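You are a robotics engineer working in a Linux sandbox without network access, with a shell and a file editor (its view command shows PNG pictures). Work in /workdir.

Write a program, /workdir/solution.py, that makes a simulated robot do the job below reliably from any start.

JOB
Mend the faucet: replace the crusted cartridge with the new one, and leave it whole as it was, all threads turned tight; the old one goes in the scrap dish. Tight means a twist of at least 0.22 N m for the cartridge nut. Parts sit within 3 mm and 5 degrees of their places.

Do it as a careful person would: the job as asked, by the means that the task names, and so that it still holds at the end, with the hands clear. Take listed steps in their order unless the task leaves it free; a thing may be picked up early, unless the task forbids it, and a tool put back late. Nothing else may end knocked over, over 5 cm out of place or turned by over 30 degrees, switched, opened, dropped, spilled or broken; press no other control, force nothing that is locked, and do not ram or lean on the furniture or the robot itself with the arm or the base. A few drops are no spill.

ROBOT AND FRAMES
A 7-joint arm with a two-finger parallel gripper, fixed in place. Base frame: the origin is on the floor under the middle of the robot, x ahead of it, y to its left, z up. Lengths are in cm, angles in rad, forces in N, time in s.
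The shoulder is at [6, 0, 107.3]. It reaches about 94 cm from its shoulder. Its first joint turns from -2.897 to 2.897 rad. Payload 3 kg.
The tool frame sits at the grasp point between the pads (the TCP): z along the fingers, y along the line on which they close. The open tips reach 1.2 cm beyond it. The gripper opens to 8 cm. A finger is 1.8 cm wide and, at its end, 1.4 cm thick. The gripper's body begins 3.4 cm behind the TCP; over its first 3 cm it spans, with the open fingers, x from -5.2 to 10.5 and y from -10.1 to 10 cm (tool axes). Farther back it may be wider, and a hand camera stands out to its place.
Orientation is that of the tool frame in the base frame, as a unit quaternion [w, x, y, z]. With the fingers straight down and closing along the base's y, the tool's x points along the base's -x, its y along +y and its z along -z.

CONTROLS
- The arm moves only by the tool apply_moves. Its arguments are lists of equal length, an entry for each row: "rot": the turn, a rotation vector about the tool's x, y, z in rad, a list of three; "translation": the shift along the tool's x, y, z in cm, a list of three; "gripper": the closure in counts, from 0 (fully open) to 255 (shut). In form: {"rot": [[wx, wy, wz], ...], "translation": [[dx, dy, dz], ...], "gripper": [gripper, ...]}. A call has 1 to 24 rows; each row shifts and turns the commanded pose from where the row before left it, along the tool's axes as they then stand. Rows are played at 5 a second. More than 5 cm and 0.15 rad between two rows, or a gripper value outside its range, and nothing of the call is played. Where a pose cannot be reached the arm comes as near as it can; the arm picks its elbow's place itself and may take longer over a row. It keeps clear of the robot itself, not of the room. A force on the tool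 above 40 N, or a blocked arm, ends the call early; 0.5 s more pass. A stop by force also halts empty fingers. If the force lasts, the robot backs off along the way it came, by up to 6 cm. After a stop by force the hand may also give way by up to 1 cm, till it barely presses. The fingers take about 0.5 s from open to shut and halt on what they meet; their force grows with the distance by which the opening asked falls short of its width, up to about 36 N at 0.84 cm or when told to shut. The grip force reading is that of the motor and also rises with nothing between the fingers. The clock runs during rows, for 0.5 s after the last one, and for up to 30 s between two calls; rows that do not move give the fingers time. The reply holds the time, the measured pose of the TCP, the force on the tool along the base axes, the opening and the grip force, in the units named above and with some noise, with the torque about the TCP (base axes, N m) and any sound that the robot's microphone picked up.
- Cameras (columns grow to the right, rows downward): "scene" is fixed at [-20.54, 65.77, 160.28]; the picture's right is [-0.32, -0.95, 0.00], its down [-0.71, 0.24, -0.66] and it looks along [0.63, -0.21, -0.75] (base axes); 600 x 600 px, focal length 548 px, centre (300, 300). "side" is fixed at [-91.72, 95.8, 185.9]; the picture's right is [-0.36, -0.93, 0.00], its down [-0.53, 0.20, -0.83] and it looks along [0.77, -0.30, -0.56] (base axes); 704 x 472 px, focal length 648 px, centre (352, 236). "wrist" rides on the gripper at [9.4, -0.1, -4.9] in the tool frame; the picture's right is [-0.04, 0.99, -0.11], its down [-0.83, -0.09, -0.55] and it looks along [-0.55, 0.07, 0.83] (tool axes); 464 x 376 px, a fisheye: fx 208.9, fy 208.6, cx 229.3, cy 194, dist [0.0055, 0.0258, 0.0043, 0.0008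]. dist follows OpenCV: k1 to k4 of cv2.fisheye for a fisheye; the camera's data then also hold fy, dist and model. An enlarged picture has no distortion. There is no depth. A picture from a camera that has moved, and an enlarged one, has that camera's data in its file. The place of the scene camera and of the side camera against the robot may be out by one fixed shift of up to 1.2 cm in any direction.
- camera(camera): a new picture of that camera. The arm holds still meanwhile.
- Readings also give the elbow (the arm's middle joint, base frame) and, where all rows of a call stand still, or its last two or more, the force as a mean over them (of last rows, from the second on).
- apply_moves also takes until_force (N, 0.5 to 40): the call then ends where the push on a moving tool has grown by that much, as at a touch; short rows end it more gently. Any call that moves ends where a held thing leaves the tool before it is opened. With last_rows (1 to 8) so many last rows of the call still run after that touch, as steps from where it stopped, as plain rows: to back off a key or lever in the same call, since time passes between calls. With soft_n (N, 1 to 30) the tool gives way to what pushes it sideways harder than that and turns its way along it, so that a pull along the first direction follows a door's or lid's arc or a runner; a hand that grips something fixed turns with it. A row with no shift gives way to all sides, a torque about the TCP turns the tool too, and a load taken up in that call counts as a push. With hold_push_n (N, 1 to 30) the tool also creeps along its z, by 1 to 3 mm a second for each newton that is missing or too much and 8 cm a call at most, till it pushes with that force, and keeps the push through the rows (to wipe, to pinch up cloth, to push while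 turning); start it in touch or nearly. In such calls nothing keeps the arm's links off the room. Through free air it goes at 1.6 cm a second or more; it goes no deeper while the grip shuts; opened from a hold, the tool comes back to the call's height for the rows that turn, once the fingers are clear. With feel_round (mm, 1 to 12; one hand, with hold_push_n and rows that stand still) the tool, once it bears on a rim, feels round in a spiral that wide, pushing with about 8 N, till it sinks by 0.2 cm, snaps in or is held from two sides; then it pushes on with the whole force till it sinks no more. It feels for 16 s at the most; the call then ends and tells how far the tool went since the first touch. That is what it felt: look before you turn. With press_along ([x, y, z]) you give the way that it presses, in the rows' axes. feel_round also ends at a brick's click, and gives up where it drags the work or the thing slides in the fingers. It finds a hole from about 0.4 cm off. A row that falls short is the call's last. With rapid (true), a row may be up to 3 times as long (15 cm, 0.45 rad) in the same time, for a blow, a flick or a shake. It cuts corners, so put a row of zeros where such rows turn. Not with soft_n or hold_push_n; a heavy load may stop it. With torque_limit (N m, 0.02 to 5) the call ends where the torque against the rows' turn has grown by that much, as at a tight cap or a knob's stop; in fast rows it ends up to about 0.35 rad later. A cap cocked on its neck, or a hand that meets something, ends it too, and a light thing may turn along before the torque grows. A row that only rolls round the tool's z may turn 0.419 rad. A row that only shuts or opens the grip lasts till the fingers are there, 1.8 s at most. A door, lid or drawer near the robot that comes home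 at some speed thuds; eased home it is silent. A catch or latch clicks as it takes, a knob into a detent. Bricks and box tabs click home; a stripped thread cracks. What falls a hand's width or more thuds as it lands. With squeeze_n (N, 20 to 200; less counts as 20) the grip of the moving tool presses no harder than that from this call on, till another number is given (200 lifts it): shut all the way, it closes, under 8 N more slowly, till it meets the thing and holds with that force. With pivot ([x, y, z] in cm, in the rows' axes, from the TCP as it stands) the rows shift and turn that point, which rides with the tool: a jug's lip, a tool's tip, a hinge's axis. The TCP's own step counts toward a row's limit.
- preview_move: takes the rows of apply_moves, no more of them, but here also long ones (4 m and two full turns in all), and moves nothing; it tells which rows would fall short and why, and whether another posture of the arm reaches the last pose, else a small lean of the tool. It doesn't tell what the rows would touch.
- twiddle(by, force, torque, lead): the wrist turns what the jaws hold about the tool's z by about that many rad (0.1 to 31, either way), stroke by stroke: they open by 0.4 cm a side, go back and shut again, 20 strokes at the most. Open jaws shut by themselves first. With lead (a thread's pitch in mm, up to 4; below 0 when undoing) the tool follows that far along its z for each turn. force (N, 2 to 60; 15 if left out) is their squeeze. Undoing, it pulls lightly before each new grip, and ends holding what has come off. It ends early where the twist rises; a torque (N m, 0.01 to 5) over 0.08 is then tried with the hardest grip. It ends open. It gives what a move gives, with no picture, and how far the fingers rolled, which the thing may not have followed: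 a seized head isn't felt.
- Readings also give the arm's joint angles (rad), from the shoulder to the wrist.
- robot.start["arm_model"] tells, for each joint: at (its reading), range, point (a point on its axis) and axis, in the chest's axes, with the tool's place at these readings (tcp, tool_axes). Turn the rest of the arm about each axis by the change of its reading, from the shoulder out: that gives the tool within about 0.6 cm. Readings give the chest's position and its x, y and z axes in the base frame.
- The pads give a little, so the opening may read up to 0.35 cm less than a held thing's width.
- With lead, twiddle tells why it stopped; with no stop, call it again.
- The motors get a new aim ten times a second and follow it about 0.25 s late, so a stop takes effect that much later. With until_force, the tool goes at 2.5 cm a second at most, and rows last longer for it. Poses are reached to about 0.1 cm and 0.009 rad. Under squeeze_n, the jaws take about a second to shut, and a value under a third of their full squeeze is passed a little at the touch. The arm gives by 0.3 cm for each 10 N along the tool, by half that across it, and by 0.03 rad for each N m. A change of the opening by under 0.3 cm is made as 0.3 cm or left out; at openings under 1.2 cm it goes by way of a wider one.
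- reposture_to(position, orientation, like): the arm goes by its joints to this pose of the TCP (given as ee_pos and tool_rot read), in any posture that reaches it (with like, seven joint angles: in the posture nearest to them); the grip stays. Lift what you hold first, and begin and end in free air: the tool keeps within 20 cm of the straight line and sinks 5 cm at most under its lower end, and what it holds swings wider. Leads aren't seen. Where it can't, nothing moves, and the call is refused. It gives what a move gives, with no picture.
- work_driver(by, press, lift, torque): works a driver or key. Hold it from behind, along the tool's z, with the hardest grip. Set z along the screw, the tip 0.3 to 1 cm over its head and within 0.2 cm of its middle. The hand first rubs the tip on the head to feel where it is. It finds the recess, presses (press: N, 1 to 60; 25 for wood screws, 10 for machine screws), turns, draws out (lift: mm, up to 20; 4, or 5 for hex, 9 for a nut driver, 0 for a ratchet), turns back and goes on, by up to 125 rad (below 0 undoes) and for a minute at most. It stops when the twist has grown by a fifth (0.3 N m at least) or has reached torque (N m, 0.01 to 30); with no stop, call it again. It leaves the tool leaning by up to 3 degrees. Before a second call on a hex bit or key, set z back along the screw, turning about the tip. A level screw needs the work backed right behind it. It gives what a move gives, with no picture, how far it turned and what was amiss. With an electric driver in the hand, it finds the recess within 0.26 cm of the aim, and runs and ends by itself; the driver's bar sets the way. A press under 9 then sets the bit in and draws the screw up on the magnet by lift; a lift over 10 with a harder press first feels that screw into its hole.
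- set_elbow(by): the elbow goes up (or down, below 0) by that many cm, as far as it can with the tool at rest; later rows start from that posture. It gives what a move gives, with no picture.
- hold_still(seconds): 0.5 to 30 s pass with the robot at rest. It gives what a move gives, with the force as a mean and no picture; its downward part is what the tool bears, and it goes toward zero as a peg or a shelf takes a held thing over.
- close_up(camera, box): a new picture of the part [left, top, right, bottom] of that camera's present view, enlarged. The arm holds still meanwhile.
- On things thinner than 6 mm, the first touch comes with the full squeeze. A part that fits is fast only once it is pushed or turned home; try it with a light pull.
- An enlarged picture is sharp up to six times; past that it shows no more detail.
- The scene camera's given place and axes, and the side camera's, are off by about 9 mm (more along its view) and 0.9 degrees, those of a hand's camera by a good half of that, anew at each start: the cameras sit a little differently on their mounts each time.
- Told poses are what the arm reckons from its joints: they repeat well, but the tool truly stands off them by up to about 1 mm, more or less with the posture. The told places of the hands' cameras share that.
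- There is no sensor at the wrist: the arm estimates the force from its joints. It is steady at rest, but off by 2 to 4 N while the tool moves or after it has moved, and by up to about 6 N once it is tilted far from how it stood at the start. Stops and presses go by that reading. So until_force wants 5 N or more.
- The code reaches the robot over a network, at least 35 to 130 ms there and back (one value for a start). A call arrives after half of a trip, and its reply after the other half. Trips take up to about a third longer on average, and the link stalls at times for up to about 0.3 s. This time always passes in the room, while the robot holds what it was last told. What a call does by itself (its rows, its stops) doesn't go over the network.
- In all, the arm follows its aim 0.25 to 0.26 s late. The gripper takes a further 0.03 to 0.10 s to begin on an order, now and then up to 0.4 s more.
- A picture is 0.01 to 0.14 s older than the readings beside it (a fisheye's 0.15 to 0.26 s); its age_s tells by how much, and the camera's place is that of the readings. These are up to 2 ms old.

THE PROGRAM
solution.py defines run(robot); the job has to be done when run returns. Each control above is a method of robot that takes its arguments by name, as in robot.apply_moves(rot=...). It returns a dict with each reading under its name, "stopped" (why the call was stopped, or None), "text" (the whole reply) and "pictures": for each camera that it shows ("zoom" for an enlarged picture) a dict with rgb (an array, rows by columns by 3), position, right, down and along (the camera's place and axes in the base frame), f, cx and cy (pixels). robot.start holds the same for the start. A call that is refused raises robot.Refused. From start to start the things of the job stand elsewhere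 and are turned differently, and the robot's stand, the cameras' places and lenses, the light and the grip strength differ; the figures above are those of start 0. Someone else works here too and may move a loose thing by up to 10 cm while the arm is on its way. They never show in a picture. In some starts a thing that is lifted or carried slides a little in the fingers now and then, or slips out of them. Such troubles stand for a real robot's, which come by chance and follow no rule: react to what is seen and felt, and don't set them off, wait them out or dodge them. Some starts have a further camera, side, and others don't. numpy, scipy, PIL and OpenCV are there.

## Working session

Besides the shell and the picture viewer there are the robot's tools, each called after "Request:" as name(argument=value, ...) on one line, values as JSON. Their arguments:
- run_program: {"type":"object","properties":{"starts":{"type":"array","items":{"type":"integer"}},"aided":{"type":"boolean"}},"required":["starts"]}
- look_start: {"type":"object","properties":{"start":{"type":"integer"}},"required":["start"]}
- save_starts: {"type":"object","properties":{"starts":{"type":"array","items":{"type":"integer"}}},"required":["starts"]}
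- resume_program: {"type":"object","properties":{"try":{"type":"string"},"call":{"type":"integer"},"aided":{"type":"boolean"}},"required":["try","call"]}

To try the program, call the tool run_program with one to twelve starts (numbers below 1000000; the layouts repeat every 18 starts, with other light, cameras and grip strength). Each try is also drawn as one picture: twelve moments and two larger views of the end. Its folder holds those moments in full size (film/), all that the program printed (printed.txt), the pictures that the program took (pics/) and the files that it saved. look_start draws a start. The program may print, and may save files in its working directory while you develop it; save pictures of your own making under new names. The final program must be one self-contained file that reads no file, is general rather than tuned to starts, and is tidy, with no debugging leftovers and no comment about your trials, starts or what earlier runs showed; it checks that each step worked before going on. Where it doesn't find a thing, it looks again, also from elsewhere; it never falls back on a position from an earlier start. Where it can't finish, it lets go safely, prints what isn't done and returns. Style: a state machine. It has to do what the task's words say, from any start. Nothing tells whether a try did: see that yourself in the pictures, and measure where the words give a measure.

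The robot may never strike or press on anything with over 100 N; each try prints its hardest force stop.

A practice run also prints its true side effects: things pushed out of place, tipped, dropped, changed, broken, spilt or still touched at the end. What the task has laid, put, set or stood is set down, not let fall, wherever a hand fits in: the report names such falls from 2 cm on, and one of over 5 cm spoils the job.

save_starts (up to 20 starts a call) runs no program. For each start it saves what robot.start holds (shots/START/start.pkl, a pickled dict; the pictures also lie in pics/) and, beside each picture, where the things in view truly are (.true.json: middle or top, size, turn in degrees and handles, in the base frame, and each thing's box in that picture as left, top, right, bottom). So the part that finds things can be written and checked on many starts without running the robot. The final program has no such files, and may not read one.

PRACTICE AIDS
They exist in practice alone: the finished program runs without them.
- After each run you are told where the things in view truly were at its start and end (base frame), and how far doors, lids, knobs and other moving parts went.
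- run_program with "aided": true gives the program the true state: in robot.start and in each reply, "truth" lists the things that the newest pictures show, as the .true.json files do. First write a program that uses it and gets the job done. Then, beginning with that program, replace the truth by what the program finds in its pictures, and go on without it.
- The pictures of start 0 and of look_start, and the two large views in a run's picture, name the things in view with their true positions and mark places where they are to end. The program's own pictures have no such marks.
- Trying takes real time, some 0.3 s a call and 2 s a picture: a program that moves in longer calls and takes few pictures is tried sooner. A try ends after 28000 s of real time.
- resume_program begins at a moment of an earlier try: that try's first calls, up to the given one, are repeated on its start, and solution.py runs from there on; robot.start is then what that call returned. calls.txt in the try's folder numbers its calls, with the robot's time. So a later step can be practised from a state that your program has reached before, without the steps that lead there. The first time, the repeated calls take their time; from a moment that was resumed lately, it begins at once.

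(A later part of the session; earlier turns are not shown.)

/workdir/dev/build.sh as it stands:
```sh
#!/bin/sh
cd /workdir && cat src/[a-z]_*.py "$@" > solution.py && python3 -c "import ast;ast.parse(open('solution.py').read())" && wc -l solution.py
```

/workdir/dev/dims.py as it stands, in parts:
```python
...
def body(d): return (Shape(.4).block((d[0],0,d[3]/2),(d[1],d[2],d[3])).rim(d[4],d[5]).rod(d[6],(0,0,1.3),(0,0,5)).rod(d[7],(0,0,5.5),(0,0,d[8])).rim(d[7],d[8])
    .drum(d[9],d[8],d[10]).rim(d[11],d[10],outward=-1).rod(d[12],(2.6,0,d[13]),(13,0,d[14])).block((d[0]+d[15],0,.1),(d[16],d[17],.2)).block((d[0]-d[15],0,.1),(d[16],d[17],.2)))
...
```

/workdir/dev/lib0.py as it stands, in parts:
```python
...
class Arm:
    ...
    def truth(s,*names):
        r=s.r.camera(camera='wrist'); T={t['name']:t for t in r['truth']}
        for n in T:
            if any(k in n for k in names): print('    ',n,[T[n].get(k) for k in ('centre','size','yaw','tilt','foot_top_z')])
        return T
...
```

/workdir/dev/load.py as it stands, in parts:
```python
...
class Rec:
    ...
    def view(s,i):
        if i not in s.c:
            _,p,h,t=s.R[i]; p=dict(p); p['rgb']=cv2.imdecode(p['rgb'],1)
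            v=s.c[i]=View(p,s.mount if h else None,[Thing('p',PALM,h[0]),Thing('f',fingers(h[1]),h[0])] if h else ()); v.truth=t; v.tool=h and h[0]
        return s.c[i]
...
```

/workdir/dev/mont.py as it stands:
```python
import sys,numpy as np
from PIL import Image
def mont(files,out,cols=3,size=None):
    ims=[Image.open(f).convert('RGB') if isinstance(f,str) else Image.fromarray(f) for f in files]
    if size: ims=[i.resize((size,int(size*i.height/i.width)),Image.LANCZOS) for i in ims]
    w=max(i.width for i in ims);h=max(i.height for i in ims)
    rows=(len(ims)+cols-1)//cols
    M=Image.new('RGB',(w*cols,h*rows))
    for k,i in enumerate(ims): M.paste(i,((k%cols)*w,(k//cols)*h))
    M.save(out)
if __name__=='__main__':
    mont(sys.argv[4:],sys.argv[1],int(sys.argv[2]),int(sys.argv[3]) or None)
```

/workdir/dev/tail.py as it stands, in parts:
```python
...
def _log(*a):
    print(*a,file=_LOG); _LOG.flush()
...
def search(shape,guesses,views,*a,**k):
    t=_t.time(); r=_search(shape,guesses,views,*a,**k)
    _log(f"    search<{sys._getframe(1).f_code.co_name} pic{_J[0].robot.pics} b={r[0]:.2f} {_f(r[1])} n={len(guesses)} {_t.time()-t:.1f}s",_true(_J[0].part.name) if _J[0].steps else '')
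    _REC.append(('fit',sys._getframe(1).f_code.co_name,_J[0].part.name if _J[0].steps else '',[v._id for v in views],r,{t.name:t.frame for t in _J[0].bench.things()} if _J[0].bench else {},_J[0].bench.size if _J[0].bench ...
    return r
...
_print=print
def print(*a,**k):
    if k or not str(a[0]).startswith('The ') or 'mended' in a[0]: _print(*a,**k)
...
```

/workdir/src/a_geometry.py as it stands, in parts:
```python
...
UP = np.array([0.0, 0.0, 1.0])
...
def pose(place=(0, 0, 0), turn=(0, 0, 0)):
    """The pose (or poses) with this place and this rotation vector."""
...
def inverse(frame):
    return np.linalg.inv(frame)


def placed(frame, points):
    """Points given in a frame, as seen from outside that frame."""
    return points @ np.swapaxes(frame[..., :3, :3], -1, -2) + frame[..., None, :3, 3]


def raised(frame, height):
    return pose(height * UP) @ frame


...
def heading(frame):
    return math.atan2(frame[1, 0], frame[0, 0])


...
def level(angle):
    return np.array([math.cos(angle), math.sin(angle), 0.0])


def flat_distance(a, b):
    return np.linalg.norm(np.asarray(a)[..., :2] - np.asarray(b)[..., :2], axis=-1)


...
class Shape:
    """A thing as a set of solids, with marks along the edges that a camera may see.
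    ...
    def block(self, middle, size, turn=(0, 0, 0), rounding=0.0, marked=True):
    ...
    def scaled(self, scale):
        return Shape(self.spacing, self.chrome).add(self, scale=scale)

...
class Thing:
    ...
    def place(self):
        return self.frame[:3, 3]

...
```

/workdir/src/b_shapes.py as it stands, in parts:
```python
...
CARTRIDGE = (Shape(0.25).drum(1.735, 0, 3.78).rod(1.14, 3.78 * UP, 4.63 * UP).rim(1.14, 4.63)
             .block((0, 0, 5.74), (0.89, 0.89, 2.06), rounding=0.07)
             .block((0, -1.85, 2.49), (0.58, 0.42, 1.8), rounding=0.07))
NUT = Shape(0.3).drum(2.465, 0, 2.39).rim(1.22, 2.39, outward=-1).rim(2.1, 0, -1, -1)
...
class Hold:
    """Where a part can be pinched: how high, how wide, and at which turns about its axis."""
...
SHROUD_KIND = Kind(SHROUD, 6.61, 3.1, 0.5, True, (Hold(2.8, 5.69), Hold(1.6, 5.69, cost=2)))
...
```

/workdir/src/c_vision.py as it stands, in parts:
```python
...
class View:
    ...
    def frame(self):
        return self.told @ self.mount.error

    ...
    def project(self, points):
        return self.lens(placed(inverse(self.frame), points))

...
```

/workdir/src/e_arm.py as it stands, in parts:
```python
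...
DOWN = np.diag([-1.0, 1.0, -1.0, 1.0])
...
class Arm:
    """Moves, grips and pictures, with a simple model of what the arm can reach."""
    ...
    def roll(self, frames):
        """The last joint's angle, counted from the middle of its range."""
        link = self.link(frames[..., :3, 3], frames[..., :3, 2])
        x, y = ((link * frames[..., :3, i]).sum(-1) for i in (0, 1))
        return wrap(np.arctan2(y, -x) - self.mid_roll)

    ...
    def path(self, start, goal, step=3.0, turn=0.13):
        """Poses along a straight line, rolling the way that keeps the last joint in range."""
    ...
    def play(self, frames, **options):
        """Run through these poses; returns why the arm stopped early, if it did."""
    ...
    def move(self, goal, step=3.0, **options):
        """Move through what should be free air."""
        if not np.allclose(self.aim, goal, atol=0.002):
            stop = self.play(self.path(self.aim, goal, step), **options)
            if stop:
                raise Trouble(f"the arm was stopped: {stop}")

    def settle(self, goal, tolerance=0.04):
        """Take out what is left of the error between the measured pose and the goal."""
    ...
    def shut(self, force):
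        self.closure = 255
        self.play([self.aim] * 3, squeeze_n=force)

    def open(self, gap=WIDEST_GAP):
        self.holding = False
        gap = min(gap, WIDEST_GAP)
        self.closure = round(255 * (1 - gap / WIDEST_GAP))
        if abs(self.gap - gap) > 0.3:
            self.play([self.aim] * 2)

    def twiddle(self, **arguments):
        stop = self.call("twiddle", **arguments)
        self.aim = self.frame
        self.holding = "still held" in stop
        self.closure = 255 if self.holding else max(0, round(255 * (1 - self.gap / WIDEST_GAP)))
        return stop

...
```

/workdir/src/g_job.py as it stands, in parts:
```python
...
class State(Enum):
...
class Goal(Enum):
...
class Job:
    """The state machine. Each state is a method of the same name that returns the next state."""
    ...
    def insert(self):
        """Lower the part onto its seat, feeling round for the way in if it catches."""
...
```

```bash
cd /workdir && cat runs/038_*/log.txt | grep "^CYC" | python3 -c "
import sys,re,collections
C=collections.defaultdict(lambda:[0,0]); S=collections.defaultdict(list)
for l in sys.stdin:
    m=re.findall(r'\[([^]]*)\]',l)
    if not m: print(l); continue
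    r0,d=[list(map(float,x.split())) for x in m]
    k=(l.split()[1] in 'BCD',round(r0[2]+d[2],1)); C[k][0]+=1; C[k][1]+='CLING' in l
    S[l.split()[1]].append((max(map(abs,d)),float(l.split()[-1])))
for k in sorted(C): print(k,C[k])
for k in S: print(k,sorted(S[k])[-4:],sorted(x[1] for x in S[k])[-4:])
"; for d in runs/038_*; do echo $d $(grep -o "size [0-9.]*" $d/log.txt|head -1) $(grep CLING $d/log.txt | sed 's/.*\[.* \([0-9.]*\) *\] \[.*/\1/' | tr '\n' ' '); done
```

```text
(False, 1.2) [1, 0]
(False, 1.3) [7, 0]
(False, 1.4) [17, 0]
(False, 1.5) [22, 0]
(False, 1.6) [32, 0]
(False, 1.7) [19, 0]
(False, 3.0) [4, 0]
(False, 3.1) [9, 0]
(False, 3.2) [3, 0]
(False, 3.3) [13, 0]
(False, 3.4) [12, 0]
(False, 3.5) [4, 0]
(True, 2.3) [9, 0]
(True, 2.4) [18, 0]
(True, 2.5) [23, 4]
(True, 2.6) [38, 11]
(True, 2.7) [46, 8]
(True, 2.8) [12, 2]
(True, 2.9) [1, 0]
A [(0.1, 0.0), (0.1, 0.0), (0.1, 0.0), (0.1, 0.0)] [0.0, 0.0, 0.0, 1.0]
B [(0.1, 1.0), (0.1, 1.0), (0.1, 1.0), (0.1, 1.0)] [1.0, 1.0, 1.0, 1.0]
C [(0.1, 0.0), (0.1, 0.0), (0.1, 0.0), (0.1, 1.0)] [0.0, 1.0, 1.0, 1.0]
D [(0.1, 1.0), (0.1, 1.0), (0.1, 1.0), (0.1, 1.0)] [1.0, 1.0, 1.0, 1.0]
E [(0.1, 0.0), (0.1, 0.0), (0.1, 0.0), (0.1, 0.0)] [0.0, 0.0, 0.0, 0.0]
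F [(0.1, 1.0), (0.1, 1.0), (0.1, 1.0), (0.1, 1.0)] [1.0, 1.0, 1.0, 1.0]
runs/038_start100 size 0.941 2.5 2.5 2.5 2.5
runs/038_start103 size 0.964 2.6 2.6 2.6
runs/038_start105 size 0.932
runs/038_start108 size 0.954 2.7 2.7 2.7
runs/038_start109 size 0.991 2.8 2.8
runs/038_start111 size 0.951 2.7 2.8 2.7 2.7
runs/038_start14 size 0.969 2.6 2.6 2.6 2.6
runs/038_start4 size 0.950 2.6 2.6 2.6 2.6 2.6
```

```bash
cd /workdir && cat > dev/x2.py <<'E'

# ==== experiment: cling rate by grip ====
object.__setattr__(SHROUD_KIND,'holds',(Hold(3.4,5.69),))
_cyc=[0]; _RES=[]; _rng=np.random.default_rng()
def _tf(j,name):
    t=j.robot.truth['faucet '+name]; c=np.array(t['centre']); y=math.radians(t['yaw'])
    if name=='lever': c=c-(t['size'][0]-t['size'][1])/2*level(y)
    return pose((c[0],c[1],t['foot_top_z'][0]),y*UP),t['tilt']
_ns=Job.next_step
def _next(j):
    a,b=j.arm,j.bench
    lever=int(b.body.place[0])%2==0
    if len(j.steps)!=(7 if lever else 6): return _ns(j)
    part=b.lever if lever else b.shroud; j.tried,j.setbacks=[],0; nm=part.name
    while _t.time()-_T0<800:
        h=_rng.uniform(1.0,2.6) if lever else _rng.choice([_rng.uniform(2.9,3.9),_rng.uniform(1.2,2.7)],p=[.7,.3])
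        fr,tl=_tf(j,nm); fr[2,3]=b.height
        if tl>3: break
        tools=[fr@pose(h*b.size*UP,math.radians(k)*UP)@DOWN for k in ((0,180) if lever else range(0,360,10))]
        want=_rng.uniform(0,1); tool=min(tools,key=lambda t:abs(a.roll(t)-want)); w=(4.2 if lever else 5.69)*b.size
        a.play(list(a.path(a.aim,raised(tool,4),2))+list(a.path(raised(tool,4),tool,1.5))+[tool])
        a.open(w+0.45); a.shut(28); a.holding=True; g0=a.gap
        hh=(a.frame[2,3]-b.height)/b.size; ht=(a.frame[2,3]-_tf(j,nm)[0][2,3])/b.size
        up=raised(tool,8)@pose(turn=0.3*UP)
        try:
            a.play([*a.path(tool,up,2),*a.path(up,raised(tool,1),2),*a.path(raised(tool,1),raised(tool,-0.1),0.4)])
        except Dropped:
            _log('CYC dropped'); j.steps.insert(0,(part,Goal.BENCH)); part.frame=fr; j.setbacks=1; return State.SEEK
        j.in_hand=inverse(a.frame)@_tf(j,nm)[0]
        a.open(w+2); a.move(raised(tool,4),2)
        cl=_tf(j,nm)[0][2,3]>b.height+1
        _log('CYC',nm,int(cl),round(hh,2),round(ht,2),g0); _RES.append(cl)
        part.frame=_tf(j,nm)[0]
        if cl:
            j.steps.insert(0,(part,Goal.BENCH)); j.width=w; a.open(w+0.45); a.shut(28); a.holding=j.clings=True
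            return State.LIFT
    _print(nm,sum(_RES),len(_RES))
    return State.END
Job.next_step=_next
ATTEMPTS=14
def print(*a,**k): pass
E
dev/build.sh dev/tail.py dev/x2.py
```

```text
1793 solution.py
```

Request:
run_program(starts=[4,105,109,111,14,100,101,108], aided=true)

```text
start 4: the program ran to its end; ended at 1444 s after 881 calls; force stops 3, the hardest at 40 N; side effects: none; picture: runs/039_start4/film.png
truly, at the start (base frame, cm): new cartridge middle [9.5, 64.8, 76.5], turned 90.0 degrees; faucet shroud middle [20.8, 52.5, 81.3], turned -36.0 degrees; faucet lever middle [23.6, 50.5, 84.5], turned -36.0 degrees; faucet scrap top [33.2, 29.5, 73.7], turned -47.0 degrees; scrap dish middle [33.2, 29.5, 74.7], turned -47.0 degrees
truly, at the end (base frame, cm): new cartridge middle [9.5, 64.8, 76.5], turned 90.0 degrees; faucet shroud middle [20.8, 52.5, 81.3], turned -36.0 degrees; faucet lever middle [-2.0, 57.7, 74.6], turned -73.0 degrees; faucet scrap top [33.2, 29.5, 73.7], turned -47.0 degrees; leaflet middle [41.5, 63.3, 86.6], turned -19.0 degrees
lever 0 137

start 105: the program ran to its end; ended at 1299 s after 785 calls; force stops 0; side effects: none; picture: runs/039_start105/film.png
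truly, at the start (base frame, cm): new cartridge middle [13.6, 77.6, 76.4], turned -156.0 degrees; faucet shroud middle [26.0, 63.5, 81.1], turned -30.0 degrees; faucet lever middle [29.0, 61.8, 84.3], turned -30.0 degrees; faucet scrap top [56.7, 38.5, 73.6], turned -66.0 degrees; scrap dish middle [56.7, 38.5, 74.6], turned -66.0 degrees
truly, at the end (base frame, cm): new cartridge middle [13.6, 77.6, 76.4], turned -156.0 degrees; cartridge nut middle [26.0, 63.5, 81.2], turned 148.0 degrees; faucet shroud middle [39.5, 43.7, 74.9], turned -14.0 degrees; faucet lever middle [8.7, 61.4, 74.6], turned -41.0 degrees; crusted cartridge middle [26.0, 63.4, 81.6], turned -30.0 degrees; faucet scrap top [56.7, 38.5, 73.6], turned -66.0 degrees; scrap dish middle [56.7, 38.5, 74.6], turned -66.0 degrees; leaflet middle [44.2, 86.5, 86.8], turned -12.0 degrees
shroud 1 106

start 109: the program ran to its end; ended at 1341 s after 816 calls; force stops 0; side effects: none; picture: runs/039_start109/film.png
truly, at the start (base frame, cm): new cartridge middle [45.3, 21.9, 77.1], turned -180.0 degrees; faucet shroud middle [57.5, 9.1, 82.0], turned -97.0 degrees; faucet lever middle [57.0, 5.5, 85.4], turned -97.0 degrees; faucet scrap top [45.3, -12.7, 74.1], turned -76.0 degrees; scrap dish middle [45.3, -12.7, 75.1], turned -76.0 degrees
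truly, at the end (base frame, cm): new cartridge middle [45.3, 21.9, 77.1], turned -180.0 degrees; cartridge nut middle [57.5, 9.1, 82.1], turned -97.0 degrees; faucet shroud middle [65.4, -15.1, 75.5], turned -113.0 degrees; faucet lever middle [56.8, 30.4, 75.1], turned -100.0 degrees; crusted cartridge middle [57.3, 9.1, 82.6], turned -97.0 degrees; faucet scrap top [45.3, -12.7, 74.1], turned -76.0 degrees; scrap dish middle [45.3, -12.7, 75.1], turned -76.0 degrees; leaflet middle [80.6, 8.5, 86.8], turned -100.0 degrees
shroud 0 116

start 111: the program ran to its end; ended at 673 s after 299 calls; force stops 0; side effects: none; picture: runs/039_start111/film.png
truly, at the start (base frame, cm): new cartridge middle [18.2, 78.4, 77.6], turned -160.0 degrees; faucet shroud middle [30.4, 71.5, 82.4], turned -41.0 degrees; faucet lever middle [33.0, 69.2, 85.6], turned -41.0 degrees; faucet scrap top [46.6, 47.6, 74.8], turned -25.0 degrees
truly, at the end (base frame, cm): new cartridge middle [30.3, 71.4, 82.9], turned -44.0 degrees; faucet shroud middle [30.4, 71.5, 82.4], turned -43.0 degrees; faucet lever middle [33.0, 69.2, 85.6], turned -41.0 degrees; crusted cartridge middle [46.6, 47.6, 78.0], turned 10.0 degrees; faucet scrap top [46.6, 47.6, 74.8], turned -25.0 degrees; leaflet middle [60.5, 86.7, 88.2], turned -56.0 degrees; scrap dish middle [46.6, 47.6, 75.8], turned -25.0 degrees

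start 14: the program ran to its end; ended at 1443 s after 895 calls; force stops 1, the hardest at 40 N; side effects: none; picture: runs/039_start14/film.png
truly, at the start (base frame, cm): new cartridge middle [59.1, 72.5, 77.4], turned -70.0 degrees; faucet shroud middle [58.1, 33.6, 82.2], turned -82.0 degrees; faucet lever middle [58.6, 30.0, 85.6], turned -82.0 degrees; faucet scrap top [57.1, 7.2, 74.4], turned -106.0 degrees; scrap dish middle [57.1, 7.2, 75.5], turned -106.0 degrees
truly, at the end (base frame, cm): new cartridge middle [59.1, 72.5, 77.4], turned -70.0 degrees; faucet shroud middle [58.1, 33.6, 82.2], turned -82.0 degrees; faucet lever middle [45.5, 47.3, 75.4], turned -118.0 degrees; crusted cartridge middle [58.0, 33.5, 82.8], turned -82.0 degrees; faucet scrap top [57.1, 7.2, 74.4], turned -106.0 degrees; leaflet middle [85.5, 45.3, 87.6], turned -69.0 degrees; scrap dish middle [57.1, 7.2, 75.5], turned -106.0 degrees
lever 1 132

start 100: the program ran to its end; ended at 1817 s after 1035 calls; force stops 4, the hardest at 58 N; side effects: none; picture: runs/039_start100/film.png
truly, at the start (base frame, cm): new cartridge middle [34.4, 43.1, 76.3], turned -30.0 degrees; faucet shroud middle [38.5, 50.8, 81.0], turned -49.0 degrees; faucet lever middle [40.7, 48.2, 84.2], turned -49.0 degrees; faucet scrap top [55.0, 17.7, 73.5], turned -30.0 degrees; scrap dish middle [55.0, 17.7, 74.6], turned -30.0 degrees
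truly, at the end (base frame, cm): new cartridge middle [38.3, 50.7, 81.6], turned -49.0 degrees; faucet shroud middle [38.5, 50.8, 81.0], turned -50.0 degrees; faucet lever middle [40.7, 48.2, 84.2], turned -49.0 degrees; crusted cartridge middle [55.0, 17.9, 76.7], turned -30.0 degrees; faucet scrap top [55.0, 17.7, 73.5], turned -30.0 degrees; leaflet middle [63.9, 73.8, 86.3], turned -54.0 degrees

start 101: the program ran to its end; ended at 1317 s after 828 calls; force stops 2, the hardest at 40 N; side effects: none; picture: runs/039_start101/film.png
truly, at the start (base frame, cm): new cartridge middle [44.5, 75.4, 78.0], turned 2.0 degrees; faucet shroud middle [61.6, 36.8, 82.7], turned -76.0 degrees; faucet lever middle [62.4, 33.4, 85.9], turned -76.0 degrees; faucet scrap top [57.8, 6.1, 75.3], turned -57.0 degrees
truly, at the end (base frame, cm): new cartridge middle [44.5, 75.4, 78.0], turned 2.0 degrees; cartridge nut middle [61.6, 36.8, 82.8], turned -16.0 degrees; faucet shroud middle [74.8, 13.8, 76.5], turned -81.0 degrees; faucet lever middle [49.6, 51.0, 76.2], turned -80.0 degrees; crusted cartridge middle [61.4, 36.7, 83.2], turned -76.0 degrees; faucet scrap top [57.8, 6.1, 75.3], turned -57.0 degrees; scrap dish middle [57.8, 6.1, 76.4], turned -57.0 degrees; leaflet middle [98.0, 39.6, 87.4], turned -72.0 degrees
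shroud 0 124

start 108: the program ran to its end; ended at 1322 s after 808 calls; force stops 1, the hardest at 40 N; side effects: none; picture: runs/039_start108/film.png
truly, at the start (base frame, cm): new cartridge middle [33.4, 69.1, 77.1], turned -175.0 degrees; faucet shroud middle [36.0, 55.2, 81.9], turned -43.0 degrees; faucet lever middle [38.6, 52.8, 85.2], turned -43.0 degrees; faucet scrap top [41.8, 30.5, 74.2], turned -30.0 degrees; scrap dish middle [41.8, 30.5, 75.2], turned -30.0 degrees
truly, at the end (base frame, cm): new cartridge middle [33.4, 69.1, 77.1], turned -175.0 degrees; cartridge nut middle [36.0, 55.2, 82.1], turned -141.0 degrees; faucet shroud middle [62.5, 39.7, 75.6], turned -40.0 degrees; faucet lever middle [17.7, 57.1, 75.2], turned -60.0 degrees; crusted cartridge middle [35.9, 55.1, 82.4], turned -43.0 degrees; faucet scrap top [41.8, 30.5, 74.2], turned -30.0 degrees; scrap dish middle [41.8, 30.5, 75.2], turned -30.0 degrees
shroud 0 121
```

```bash
cd /workdir && cat > dev/cyc.py <<'E'
import sys,collections,glob
C=collections.defaultdict(lambda:[0,0])
for f in sys.argv[1:]:
    ev=[]
    for l in open(f+'/log.txt'):
        p=l.split()
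        if l.startswith('CYC') and len(p)>3:
            k=(p[1],round(float(p[4]),1)); C[k][0]+=1; C[k][1]+=int(p[2])
            if int(p[2]): ev.append((p[1],p[3],p[4]))
    print(f,ev)
for n in ('lever','shroud'): print(n,' '.join(f'{k[1]}:{C[k][1]}/{C[k][0]}' for k in sorted(C) if k[0]==n))
E
python3 dev/cyc.py runs/039_*
```

```text
runs/039_start100 []
runs/039_start101 []
runs/039_start105 []
runs/039_start108 []
runs/039_start109 []
runs/039_start111 []
runs/039_start14 []
runs/039_start4 []
lever 
shroud 
```

```bash
cd /workdir; ls runs/039_start105; grep -c CYC runs/039_*/log.txt; grep CYC runs/039_start105/log.txt | head -3; cat dev/cyc.py | head -3; python3 dev/cyc.py runs/039_*
```

```text
calls.txt
film
film.png
log.txt
pics
printed.txt
rec.pkl
solution.py
runs/039_start100/log.txt:0
runs/039_start101/log.txt:0
runs/039_start105/log.txt:0
runs/039_start108/log.txt:0
runs/039_start109/log.txt:0
runs/039_start111/log.txt:0
runs/039_start14/log.txt:0
runs/039_start4/log.txt:0
import sys,collections,glob
C=collections.defaultdict(lambda:[0,0])
for f in sys.argv[1:]:
runs/039_start100 []
runs/039_start101 []
runs/039_start105 []
runs/039_start108 []
runs/039_start109 []
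runs/039_start111 []
runs/039_start14 []
runs/039_start4 []
lever 
shroud 
```

```bash
cd /workdir && cat dev/load.py; ls runs/036_start102/pics | tail -32 | grep png | tr '\n' ' '
```

```text
import glob,pickle,json,sys,time
from PIL import Image
sys.path.insert(0,'/workdir/dev')
from mont import mont
for f in sorted(glob.glob('/workdir/src/[a-z]_*.py')): exec(compile(open(f).read(),f,'exec'))
np.set_printoptions(precision=3,suppress=True,linewidth=170)
def overlay(view,items,k=1,edges=True,others=()):
    im=cv2.resize(view.rgb,None,fx=k,fy=k,interpolation=cv2.INTER_CUBIC).copy()
    if edges:
        p=np.rint((view.edges[0][np.unique(view.edges[1])]+.5)*k-.5).astype(int).clip(0,np.array(im.shape[1::-1])-1); im[p[:,1],p[:,0]]=(255,255,255)
    for shape,frame in items:
        m=visible_match(shape,frame,view,others); c=m.closeness(.05)
        for p,w,cc in zip(m.pixels,m.weight,c):
            if w>0: cv2.circle(im,tuple(int(round((v+.5)*k-.5)) for v in p),2,(0,255,255) if cc>.5 else (255,0,0),-1)
    return im
class Rec:
    def __init__(s,run):
        s.R=pickle.load(open(f'/workdir/runs/{run}/rec.pkl','rb')); s.mount=Mount(); s.c={}
        s.fits=[r for r in s.R if r[0]=='fit']; s.ids=[i for i,r in enumerate(s.R) if r[0]=='view' and r[2] is not None]
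        s.mount.error=s.fits[-1][7]; s.size=s.fits[-1][6]
    def view(s,i):
        if i not in s.c:
            _,p,h,t=s.R[i]; p=dict(p); p['rgb']=cv2.imdecode(p['rgb'],1)
            v=s.c[i]=View(p,s.mount if h else None,[Thing('p',PALM,h[0]),Thing('f',fingers(h[1]),h[0])] if h else ()); v.truth=t; v.tool=h and h[0]
        return s.c[i]
    def pic(s,n): return s.view(s.ids[n-1])
    def shape(s,name):
        for k,v in (('lever',LEVER),('shroud',SHROUD),('nut',NUT),('cartridge',CARTRIDGE),('body',BODY)):
            if k in name: return v.scaled(s.size)
        return DISH if 'dish' in name else LEAFLET
    def things(s,fit,but=None): return [Thing(k,s.shape(k),f) for k,f in fit[5].items() if k!=but]
184_zoom.png 188_zoom.png 198_zoom.png 211_zoom.png 216_zoom.png 221_zoom.png 230_zoom.png 244_zoom.png 248_zoom.png 251_zoom.png 260_zoom.png 272_zoom.png 278_zoom.png 283_zoom.png 293_zoom.png 308_zoom.png 
```

```bash
cd /workdir && cat > dev/t7.py <<'E'
exec(open('/workdir/dev/load.py').read())
STEM=Shape(0.08).block((0,0,5.74),(0.89,0.89,2.06),rounding=0.07)
for run in sys.argv[1:]:
    R=Rec(run); out=[]; ims=[]
    body=R.fits[-1][5]['faucet body']; seat=raised(body,5.61*R.size); after=False
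    for f in R.fits:
        if f[1]=='confirm' and flat_distance(f[4][1][:3,3],body[:3,3])<0.5 and (after or f[2]=='new cartridge') and f[2]!='lever':
            after=True; v=R.view(f[3][0]); sh=STEM.scaled(R.size)
            g=seat@pose(turn=np.outer(np.radians(np.arange(-12,13,2)),UP))
            b,fr=search(sh,g,[v],(0.05,0.05,0.05,0,0,0.2),0.1,final=0.02)
            out.append(f"{f[2][:6]} {math.degrees(heading(fr)):.1f} ({b:.2f})")
            p=v.project(placed(seat,np.array([[0,0,5.4*R.size]])))[0].astype(int)
            ims.append(cv2.resize(v.rgb[max(0,p[1]-70):p[1]+70,max(0,p[0]-70):p[0]+70],(380,380),interpolation=cv2.INTER_CUBIC))
    print(run,f'faucet {math.degrees(heading(body)):.1f}',out)
    Image.fromarray(np.hstack(ims)).save(f'/tmp/stem_{run}.png')
E
python3 dev/t7.py $(cd runs; ls -d 036_* | grep -v 104)
```

```text
036_start100 faucet -49.2 ['new ca -48.5 (0.95)', 'cartri -47.2 (0.94)', 'shroud -49.7 (0.92)']
036_start101 faucet -75.4 ['new ca -75.2 (0.90)', 'cartri -74.5 (0.96)', 'shroud -72.2 (0.91)']
036_start102 faucet -44.8 ['new ca -48.8 (0.84)', 'cartri -41.0 (0.92)', 'shroud -38.1 (0.67)']
036_start103 faucet -31.9 ['new ca -33.1 (0.65)', 'cartri -33.0 (0.86)', 'shroud -33.1 (0.81)']
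036_start105 faucet -30.0 ['new ca -29.1 (0.88)', 'cartri -30.7 (0.89)', 'shroud -29.4 (0.94)']
036_start106 faucet -47.3 ['new ca -48.8 (0.91)', 'cartri -49.7 (0.95)', 'shroud -47.3 (0.94)']
036_start107 faucet -43.4 ['new ca -44.9 (0.80)', 'cartri -43.4 (0.92)', 'shroud -42.2 (0.87)']
036_start108 faucet -42.5 ['new ca -44.0 (0.92)', 'cartri -45.0 (0.97)', 'shroud -45.1 (0.82)']
036_start109 faucet -96.9 ['new ca -98.7 (0.91)', 'cartri -99.0 (0.97)', 'shroud -97.3 (0.90)']
036_start110 faucet -46.5 ['new ca -50.0 (0.87)', 'cartri -45.2 (0.93)', 'shroud -47.0 (0.88)']
036_start111 faucet -40.9 ['new ca -45.8 (0.93)', 'cartri -42.9 (0.93)', 'shroud -44.6 (0.95)']
```

View /tmp/stem_036_start102.png

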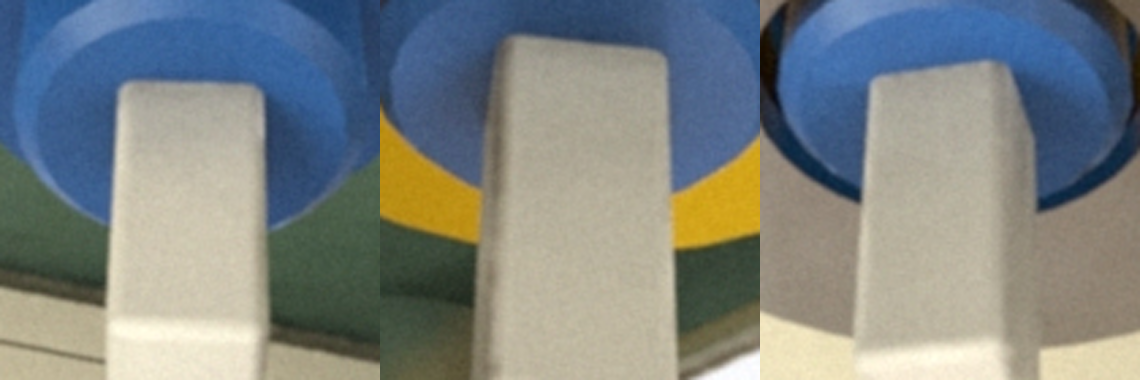

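```bash
cd /workdir && cat > dev/x1.py <<'E'

def run(robot):
    a=Arm(robot); f=pose((34.11,54.30,74.83),math.radians(-44.8)*UP); size=0.959
    def T(tag):
        r=robot.camera(camera='wrist')
        print(tag,[(t['name'],t['centre'],t['yaw'],t['tilt']) for t in r['truth'] if 'new' in t['name'] or 'nut' in t['name']],a.reading['force'],a.reading['moment'],a.reading['finger_gap'])
    T('start')
    tools=[raised(f,(5.61+6.15)*size)@pose(turn=k*math.pi/2*UP)@DOWN for k in range(4)]
    t=min(tools,key=lambda t:abs(a.roll(t)-a.roll(a.frame)))
    a.move(raised(a.aim,2)); a.move(raised(t,3)); a.open(3); a.move(t,0.5); a.settle(t); a.open(1.3); a.shut(20); T('shut')
    a.move(t@pose(turn=0.04*UP)); T('turned')
    a.move(t); a.open(3); T('open')
E
dev/build.sh dev/x1.py; grep -n twiddle runs/036_start102/calls.txt
```

```text
1701 solution.py
93:93 216.6 s twiddle
203:203 481.9 s twiddle
204:204 505.4 s twiddle
```

Request:
resume_program(try="036_start102", call=208, aided=true)

```text
start 102: the program crashed; ended at 509 s after 0 calls; force stops 0; side effects: none; picture: runs/040_start102/film.png
truly, at the start (base frame, cm): new cartridge middle [9.1, 58.3, 78.1], turned 6.0 degrees; faucet shroud middle [34.1, 54.3, 82.9], turned -45.0 degrees; faucet lever middle [36.6, 51.8, 86.2], turned -45.0 degrees; faucet scrap top [57.3, 32.4, 75.2], turned -59.0 degrees
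truly, at the end (base frame, cm): new cartridge middle [34.0, 54.2, 83.4], turned -39.0 degrees; cartridge nut middle [34.1, 54.3, 83.0], turned 43.0 degrees; faucet shroud middle [39.1, 34.3, 76.6], turned -21.0 degrees; faucet lever middle [19.8, 63.2, 76.2], turned -80.0 degrees; crusted cartridge middle [57.3, 32.4, 78.5], turned -10.0 degrees; faucet scrap top [57.3, 32.4, 75.2], turned -59.0 degrees; leaflet middle [47.9, 73.8, 88.4], turned -58.0 degrees; scrap dish middle [57.3, 32.4, 76.3], turned -59.0 degrees
Traceback (most recent call last):
  File "solution.py", line 1692, in run
    a=Arm(robot); f=pose((34.11,54.30,74.83),math.radians(-44.8)*UP); size=0.959
  File "solution.py", line 768, in __init__
    self.first_view = View(robot.start["pictures"]["wrist"], self.mount)
                           ~~~~~~~~~~~~~~~~~~~~~~~^^^^^^^^^
KeyError: 'wrist'
```

```bash
cd /workdir && sed -i "s/^    a=Arm(robot);/    robot.start['pictures']=robot.camera(camera='wrist')['pictures']; a=Arm(robot);/" dev/x1.py && dev/build.sh dev/x1.py
```

```text
1701 solution.py
```

Request:
resume_program(try="036_start102", call=207, aided=true)

```text
start 102: the program ran to its end; ended at 524 s after 17 calls; force stops 0; side effects: none; picture: runs/041_start102/film.png
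truly, at the start (base frame, cm): new cartridge middle [9.1, 58.3, 78.1], turned 6.0 degrees; faucet shroud middle [34.1, 54.3, 82.9], turned -45.0 degrees; faucet lever middle [36.6, 51.8, 86.2], turned -45.0 degrees; faucet scrap top [57.3, 32.4, 75.2], turned -59.0 degrees
truly, at the end (base frame, cm): new cartridge middle [34.0, 54.2, 83.4], turned -39.0 degrees; cartridge nut middle [34.1, 54.3, 83.0], turned 43.0 degrees; faucet shroud middle [39.1, 34.3, 76.6], turned -21.0 degrees; faucet lever middle [19.8, 63.2, 76.2], turned -80.0 degrees; crusted cartridge middle [57.3, 32.4, 78.5], turned -10.0 degrees; faucet scrap top [57.3, 32.4, 75.2], turned -59.0 degrees; leaflet middle [47.9, 73.8, 88.4], turned -58.0 degrees; scrap dish middle [57.3, 32.4, 76.3], turned -59.0 degrees
start [('new cartridge', [34.0, 54.2, 83.4], -39.0, 0), ('cartridge nut', [34.1, 54.3, 83.0], 43.0, 0)] [0.6, -1.4, 0.7] [0.22, 0.08, 0.19] 8.0
shut [('new cartridge', [34.0, 54.2, 83.4], -39.0, 0), ('cartridge nut', [34.1, 54.3, 83.0], 43.0, 0)] [0.8, -2.4, 2.2] [0.07, 0.2, 0.26] 0.9
turned [('new cartridge', [34.0, 54.2, 83.4], -39.0, 0), ('cartridge nut', [34.1, 54.3, 83.0], 43.0, 0)] [0.8, -1.5, 1.4] [0.03, 0.14, 0.27] 0.9
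open [('new cartridge', [34.0, 54.2, 83.4], -39.0, 0), ('cartridge nut', [34.1, 54.3, 83.0], 43.0, 0)] [1.2, -1.9, 1.9] [0.16, 0.09, 0.05] 2.94
```

```bash
cd /workdir && cat > dev/x1.py <<'E'

def run(robot):
    robot.start['pictures']=robot.camera(camera='wrist')['pictures']
    a=Arm(robot); f=pose((34.11,54.30,74.83),math.radians(-44.8)*UP); size=0.959
    def T(tag):
        r=robot.camera(camera='wrist')
        print(tag,[(t['name'][-3:],t['centre'][2],t['yaw']) for t in r['truth'] if 'new' in t['name'] or 'nut' in t['name']],a.reading['finger_gap'],a.reading.get('fingers rolled'),a.reading['stopped'])
    def square():
        back=a.frame; g=a.gap
        tools=[raised(f,(5.61+6.15)*size)@pose(turn=k*math.pi/2*UP)@DOWN for k in range(4)]
        t=min(tools,key=lambda t:abs(a.roll(t)-a.roll(a.frame)))
        a.move(raised(a.aim,t[2,3]-a.aim[2,3])); a.move(t); a.settle(t); a.open(1.3); a.shut(20)
        a.move(t@pose(turn=0.06*UP)); T(' turned')
        a.move(t); a.open(g); T(' squared')
        a.move(raised(back,t[2,3]-back[2,3])); a.move(back)
    T('start')
    a.twiddle(by=6,force=30,lead=1.5); T('6'); square()
    a.twiddle(by=6,force=30,lead=1.5); T('12'); square()
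    a.twiddle(by=12,force=30,lead=1.5); T('end'); square()
    a.twiddle(by=-1,force=30,lead=-1.5); T('back'); square()
    a.twiddle(by=12,force=30,lead=1.5,torque=0.38); T('tight')
E
dev/build.sh dev/x1.py
```

```text
1710 solution.py
```

Request:
resume_program(try="036_start102", call=202, aided=true)

```text
start 102: the program ran to its end; ended at 610 s after 63 calls; force stops 0; side effects: none; picture: runs/042_start102/film.png
truly, at the start (base frame, cm): new cartridge middle [9.1, 58.3, 78.1], turned 6.0 degrees; faucet shroud middle [34.1, 54.3, 82.9], turned -45.0 degrees; faucet lever middle [36.6, 51.8, 86.2], turned -45.0 degrees; faucet scrap top [57.3, 32.4, 75.2], turned -59.0 degrees
truly, at the end (base frame, cm): new cartridge middle [34.0, 54.2, 83.4], turned -46.0 degrees; cartridge nut middle [34.1, 54.3, 83.0], turned 9.0 degrees; faucet shroud middle [39.1, 34.3, 76.6], turned -21.0 degrees; faucet lever middle [19.8, 63.2, 76.2], turned -80.0 degrees; crusted cartridge middle [57.3, 32.4, 78.5], turned -10.0 degrees; faucet scrap top [57.3, 32.4, 75.2], turned -59.0 degrees; leaflet middle [47.9, 73.8, 88.4], turned -58.0 degrees; scrap dish middle [57.3, 32.4, 76.3], turned -59.0 degrees
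start [('dge', 83.5, -44.0), ('nut', 83.7, -16.0)] 4.83 None stopped in row 7: the force on the tool changed by as much as was asked; the commanded pose now lies on the row's line, as far along as the tool got
6 [('dge', 83.5, -44.0), ('nut', 83.2, 1.0)] 7.33 6.004 None
 turned [('dge', 83.5, -48.0), ('nut', 83.2, 1.0)] 0.86 None None
 squared [('dge', 83.5, -45.0), ('nut', 83.2, 1.0)] 7.36 None None
12 [('dge', 83.5, -45.0), ('nut', 83.1, 17.0)] 7.33 6.004 None
 turned [('dge', 83.5, -46.0), ('nut', 83.1, 17.0)] 0.83 None None
 squared [('dge', 83.5, -46.0), ('nut', 83.1, 17.0)] 7.33 None None
end [('dge', 83.4, -46.0), ('nut', 83.0, 15.0)] 7.3 6.894 it turns too hard, or the strokes slip, at about 0.69 N m
 turned [('dge', 83.4, -46.0), ('nut', 83.0, 15.0)] 0.8 None None
 squared [('dge', 83.4, -46.0), ('nut', 83.0, 15.0)] 7.33 None None
back [('dge', 83.5, -46.0), ('nut', 83.0, 72.0)] 7.3 -0.995 None
 turned [('dge', 83.5, -46.0), ('nut', 83.0, 72.0)] 0.8 None None
 squared [('dge', 83.5, -46.0), ('nut', 83.0, 72.0)] 7.3 None None
tight [('dge', 83.4, -46.0), ('nut', 83.0, 9.0)] 7.3 1.117 the twist at the wrist rose to the torque asked for
```

```bash
cd /workdir && cat > dev/t8.py <<'E'
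import pickle,sys,glob,math
for d in sys.argv[1:]:
    try: R=pickle.load(open(d+'/rec.pkl','rb'))
    except Exception: continue
    F=[r for r in R if r[0]=='fit']
    if not F or 'faucet body' not in F[-1][5]: continue
    b=F[-1][5]['faucet body']; y0=math.degrees(math.atan2(b[1,0],b[0,0])); ys=[]
    for r in R:
        t=r[3].get('new cartridge') if r[0]=='view' else None
        if t and math.hypot(t['centre'][0]-b[0,3],t['centre'][1]-b[1,3])<0.4: ys.append(round(t['yaw']-y0))
    if ys: print(d[5:],ys)
E
python3 dev/t8.py runs/0[1-3]*
```

```text
023_start10 [0, 0, 0, 0, 0, 0, 0, 0, 0, 0, 0, 0, 0, 0, 0, 0, 0, 0, 0, 0, 0, 0, 0, 0, 0, 0, 0, 0, 0, 0, 0, 0, 0, 0, 0, 0, 0, 0, 0, 0, 0]
024_start1 [-1, 0, 0, 0, 0, 0, 0, 0, 0, 0, 0, 0, 0, 0, 0, 0, 0, 0, 0, 0, 0, 0, 0, 0, 0]
024_start2 [1, 2, 2, 2, 2, 1, 1, 1, 1, 1, 1, 1, 1, 1]
025_start0 [1, -1, -1, -1, -1, -1, -1, -1, -1, -1, -1, -1, -1, -1, -1, -1, -1, -1, -1, -1, -1, -1, -1, -1, -1, -1, -1, -1, -1]
025_start11 [0, 0, 0, 0, 0, 0, 0, 0, 0, 0, 0, 0, 0, 0]
032_start1 [1, 0, 0, 0, 0, 0, 0, 0, 0, 0, 0, 0, 0, 0]
032_start14 [1, 1, 1, 1, 1, 1, 1, 1, 1, 1, 1, 1, 1, 1]
032_start3 [0, 1, 1, 1, 1, 1, 1, 1, 1, 1, 1, 1, 1, 1]
032_start4 [-1, -4, -4, -4, -4, -4, -4, -4, -4, -4, -4, -4, -4, -4, -4, -4, -4, -4, -4, -4, -4]
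032_start5 [1, 0, 0, 0, 0, 0, 0, 0, 0, 0, 0, 0, 0, 0]
032_start6 [0, 0, 0, 0, 0, 0, 0, 0, 0, 0, 0, 0, 0, 0]
032_start7 [0, 2, 2, 0, 0, 0, 0, 0, 0, 0, 0, 0, 0, 0, 0, 0, 0]
032_start9 [-1, 2, 2, 2, 2, 2, 2, 2, 2, 2, 2, 2, 2, 2]
037_start102 [1, 0, 0, 0, 0, 0, 0, 0, 0, 0, 0, 0, 0, 0]
037_start104 [0, 1, 1, 1, 1, 0, 0, 0, 0, 0, 0, 0, 0, 0]
037_start109 [0, -2, -2, -2, -2, -2, -2, -2, -2, -2, -2, -2, -2, -2, -2, -2, -2, -2, -2, -2, -2, -2, -2, -2, -2, -2, -2, -2, -2, -2, -2, -2, -2, -2, -2, -2, -2, -2, -2, -2, -2, -2]
037_start111 [-1, -5, -5, -5, -5, -5, -5, -5, -5, -5, -5, -5, -5, -5, -5, -5, -5, -5, -5, -5]
039_start100 [0, 0, 0, 0, 0, 0, 0, 0, 0, 0, 0, 0, 0, 0]
039_start111 [1, -3, -3, -3, -3, -3, -3, -3, -3, -3, -3, -3, -3, -3]
```

```bash
cd /workdir && cat > dev/t7.py <<'E'
exec(open('/workdir/dev/load.py').read())
D=[]
for run in sys.argv[1:]:
    try: R=Rec(run)
    except Exception: continue
    body=R.fits[-1][5]['faucet body']; seat=raised(body,5.61*R.size); after=False; vs={}
    for f in R.fits:
        if f[1]=='confirm' and flat_distance(f[4][1][:3,3],body[:3,3])<0.5 and (after or f[2]=='new cartridge') and f[2]!='lever' and f[4][0]>.55:
            after=True; vs[f[2][:3]]=R.view(f[3][0])
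    if 'car' in vs:
        t=vs['car'].truth.get('new cartridge'); y=t['yaw'] if t else {'036_start102':-39,'036_start111':-44,'036_start108':-45,'036_start109':-99,'036_start110':-46,'036_start101':-75,'036_start103':-31}.get(run)
        if y is not None: D.append((run,seat,R.size,vs,y))
def stem(lo,hi,w,r,sp=0.08): return Shape(sp).block((0,0,(lo+hi)/2),(w,w,hi-lo),rounding=r)
for nm,S in [('old',stem(4.71,6.77,.89,.07)),('a',stem(4.6,6.77,.89,.07)),('b',stem(4.55,6.77,.89,.07)),('c',stem(4.6,6.77,.87,.07)),('d',stem(4.65,6.77,.89,.07)),('cart',CARTRIDGE)]:
  for keys in (['car'],['new'],['car','shr']):
    E=[];B=[]
    for run,seat,size,vs,y in D:
        g=seat@pose(turn=np.outer(np.radians(np.arange(-8,9,2)),UP))
        b,fr=search(S.scaled(size),g,[vs[k] for k in keys if k in vs],(0.05,0.05,0.05,0.01,0.01,0.3),0.08,[Thing('n',NUT.scaled(size),raised(seat,1.71*size))]*(keys!=['new']),final=0.025)
        E.append(math.degrees(heading(fr))-y); B.append(b)
    print(nm,keys,f'b={np.mean(B):.2f} mean {np.mean(E):.1f} sd {np.std(E):.1f} max {np.abs(E).max():.1f}',len(E))
E
python3 dev/t7.py $(cd runs; ls -d 024_* 025_* 032_* 036_* 037_*)
```

```text
old ['car'] b=0.95 mean -0.1 sd 1.0 max 2.5 23
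old ['new'] b=0.91 mean 0.2 sd 2.9 max 9.3 23
old ['car', 'shr'] b=0.91 mean -0.3 sd 1.1 max 2.5 23
a ['car'] b=0.86 mean -0.1 sd 2.2 max 4.2 23
a ['new'] b=0.80 mean -0.4 sd 4.0 max 10.7 23
a ['car', 'shr'] b=0.78 mean -0.3 sd 1.4 max 3.6 23
b ['car'] b=0.85 mean 0.1 sd 1.9 max 3.5 23
b ['new'] b=0.75 mean -0.3 sd 3.8 max 9.4 23
b ['car', 'shr'] b=0.75 mean -0.3 sd 1.3 max 3.5 23
c ['car'] b=0.83 mean 0.1 sd 4.3 max 6.3 23
c ['new'] b=0.80 mean -0.4 sd 5.4 max 12.0 23
c ['car', 'shr'] b=0.77 mean -0.8 sd 3.1 max 6.3 23
d ['car'] b=0.91 mean -0.0 sd 1.7 max 3.1 23
d ['new'] b=0.87 mean -0.2 sd 3.8 max 9.7 23
d ['car', 'shr'] b=0.85 mean -0.4 sd 1.0 max 2.3 23
cart ['car'] b=0.77 mean -0.0 sd 1.0 max 2.2 23
cart ['new'] b=0.65 mean 0.1 sd 1.6 max 5.3 23
cart ['car', 'shr'] b=0.71 mean -0.1 sd 0.9 max 2.2 23
```

```bash
cd /workdir && awk '/^GRIP.*nut/{f=1} /^PARK.*nut/{if(f)exit} f' runs/036_start111/log.txt | grep -v "apply_m" | sed -e 's/bias=[-0-9.]*//' | cut -c1-220; echo; awk '/^GRIP.*nut/{f=1} /^PARK.*nut/{if(f)exit} f' runs/032_start14/log.txt | grep -v "apply_m\|twiddle" | cut -c1-130; grep -h "twiddle.*-28" runs/03[679]_*/log.txt | sed -e 's/.*gap=\([0-9.]*\).*\(cy\|bias\)=[-0-9.None]* *\(.*\)/\3/' | sed 's/^[-0-9.]* *//' | sort | uniq -c
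```

```text
GRIP n=153 cartridge nut (30.30,71.68,81.40) y-40.9 t0.1 
UNSCREW n=155 cartridge nut (30.30,71.68,81.40) y-40.9 t0.1 
      156 twiddle t=312.4 n=0 {'by': -28, 'lead': -1.5, 'force': 30} p=[30.24, 71.63, 83.69] F=[0.2, 0.4, 0.7] gap=7.14 j7=-3.325 j3=0.712   -15.882 
      157 twiddle t=380.1 n=0 {'by': -28, 'lead': -1.5, 'force': 30} p=[30.34, 71.67, 83.95] F=[-0.1, 0.8, 1.3] gap=7.01 j7=0.843 j3=0.065   -8.779 
      158 twiddle t=394.8 n=0 {'by': -28, 'lead': -1.5, 'force': 30} p=[31.71, 72.41, 84.12] F=[4.2, 9.0, -1.9] gap=4.41 j7=-2.138 j3=0.578   -2.723 the force on the tool passed its limit at 40 N (the readings are from 
  !! Trouble("it doesn't come off its thread")
SEEK n=158 cartridge nut (30.30,71.68,81.40) y-40.9 t0.1 
      168 set_elb t=409.0 n=0 {'by': 20} p=[30.31, 71.69, 96.71] F=[0.6, -0.3, 0.7] gap=7.99 j7=-2.487 j3=0.269    
    search<best pic31 b=0.88 (30.34,71.70,81.76) y-40.9 t0.3 n=7 0.8s 
VERIFY n=176 cartridge nut (30.34,71.70,81.76) y-40.9 t0.3 
APPROACH n=176 cartridge nut (30.34,71.70,81.76) y-40.9 t0.3 
    search<confirm pic32 b=0.90 (30.32,71.66,81.77) y-40.9 t0.3 n=4 0.2s 
GRIP n=183 cartridge nut (30.32,71.66,81.77) y-40.9 t0.3 
UNSCREW n=185 cartridge nut (30.32,71.66,81.77) y-40.9 t0.3 
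      186 twiddle t=446.0 n=0 {'by': -28, 'lead': -1.5, 'force': 30} p=[30.29, 71.69, 84.21] F=[0.3, 0.7, -1.0] gap=4.76 j7=-3.391 j3=0.538   -3.665 it has come off its thread and is still held
LIFT n=186 cartridge nut (30.32,71.66,81.77) y-40.9 t0.3 
    search<inspect_grip pic33 b=0.93 (30.26,71.67,87.39) y169.0 t0.1 n=4 0.1s 
    search<inspect_grip pic33 b=0.95 (30.29,71.59,87.35) y169.0 t0.1 n=16 0.1s 

GRIP n=90 cartridge nut (58.07,33.49,81.17) y-81.7 t0.1 TRUE (58.10,33.60,81.1) y-82.0 t0
UNSCREW n=92 cartridge nut (58.07,33.49,81.17) y-81.7 t0.1 TRUE (58.10,33.60,81.1) y-82.0 t0
  !! Trouble("it doesn't come off its thread")
SEEK n=95 cartridge nut (58.07,33.49,81.17) y-81.7 t0.1 TRUE (58.10,33.60,81.6) y-56.0 t0
      103 set_elb t=295.2 n=0 {'by': 20} p=[64.1, 33.57, 96.55] F=[1.8, 0.8, -0.6] gap=7.97 j7=-3.023 j3=0.466 bias=0.16   
    search<best pic21 b=0.84 (58.09,33.53,81.63) y-81.7 t0.5 n=7 0.7s TRUE (58.10,33.60,81.6) y-56.0 t0
VERIFY n=111 cartridge nut (58.09,33.53,81.63) y-81.7 t0.5 TRUE (58.10,33.60,81.6) y-56.0 t0
APPROACH n=111 cartridge nut (58.09,33.53,81.63) y-81.7 t0.5 TRUE (58.10,33.60,81.6) y-56.0 t0
    search<confirm pic22 b=0.97 (58.01,33.52,81.65) y-81.7 t0.1 n=4 0.2s TRUE (58.10,33.60,81.6) y-56.0 t0
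GRIP n=120 cartridge nut (58.01,33.52,81.65) y-81.7 t0.1 TRUE (58.10,33.60,81.6) y-56.0 t0
UNSCREW n=122 cartridge nut (58.01,33.52,81.65) y-81.7 t0.1 TRUE (58.10,33.60,81.6) y-56.0 t0
  !! Trouble("it doesn't come off its thread")
SEEK n=125 cartridge nut (58.01,33.52,81.65) y-81.7 t0.1 TRUE (58.10,33.60,81.6) y-103.0 t0
      129 set_elb t=443.4 n=0 {'by': 20} p=[61.67, 32.89, 100.03] F=[1.3, 0.4, -0.9] gap=8.0 j7=-2.019 j3=0.414 bias=0.12   
    search<best pic25 b=0.85 (58.10,33.50,81.59) y-81.7 t0.5 n=7 0.7s TRUE (58.10,33.60,81.6) y-103.0 t0
VERIFY n=141 cartridge nut (58.10,33.50,81.59) y-81.7 t0.5 TRUE (58.10,33.60,81.6) y-103.0 t0
APPROACH n=141 cartridge nut (58.10,33.50,81.59) y-81.7 t0.5 TRUE (58.10,33.60,81.6) y-103.0 t0
    search<confirm pic26 b=0.90 (58.08,33.44,81.64) y-81.7 t0.4 n=4 0.2s TRUE (58.10,33.60,81.6) y-103.0 t0
GRIP n=148 cartridge nut (58.08,33.44,81.64) y-81.7 t0.4 TRUE (58.10,33.60,81.6) y-103.0 t0
UNSCREW n=150 cartridge nut (58.08,33.44,81.64) y-81.7 t0.4 TRUE (58.10,33.60,81.6) y-103.0 t0
LIFT n=151 cartridge nut (58.08,33.44,81.64) y-81.7 t0.4 TRUE (58.20,33.50,82.1) y77.0 t1
    search<inspect_grip pic27 b=0.94 (58.12,33.66,87.01) y98.4 t0.6 n=4 0.1s TRUE (58.20,33.50,86.9) y77.0 t1
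    search<inspect_grip pic27 b=0.97 (58.13,33.65,87.00) y98.4 t0.2 n=16 0.1s TRUE (58.20,33.50,86.9) y77.0 t1
     12 
     16 it has come off its thread and is still held
      1 the force on the tool passed its limit at 40 N (the readings are from 
```

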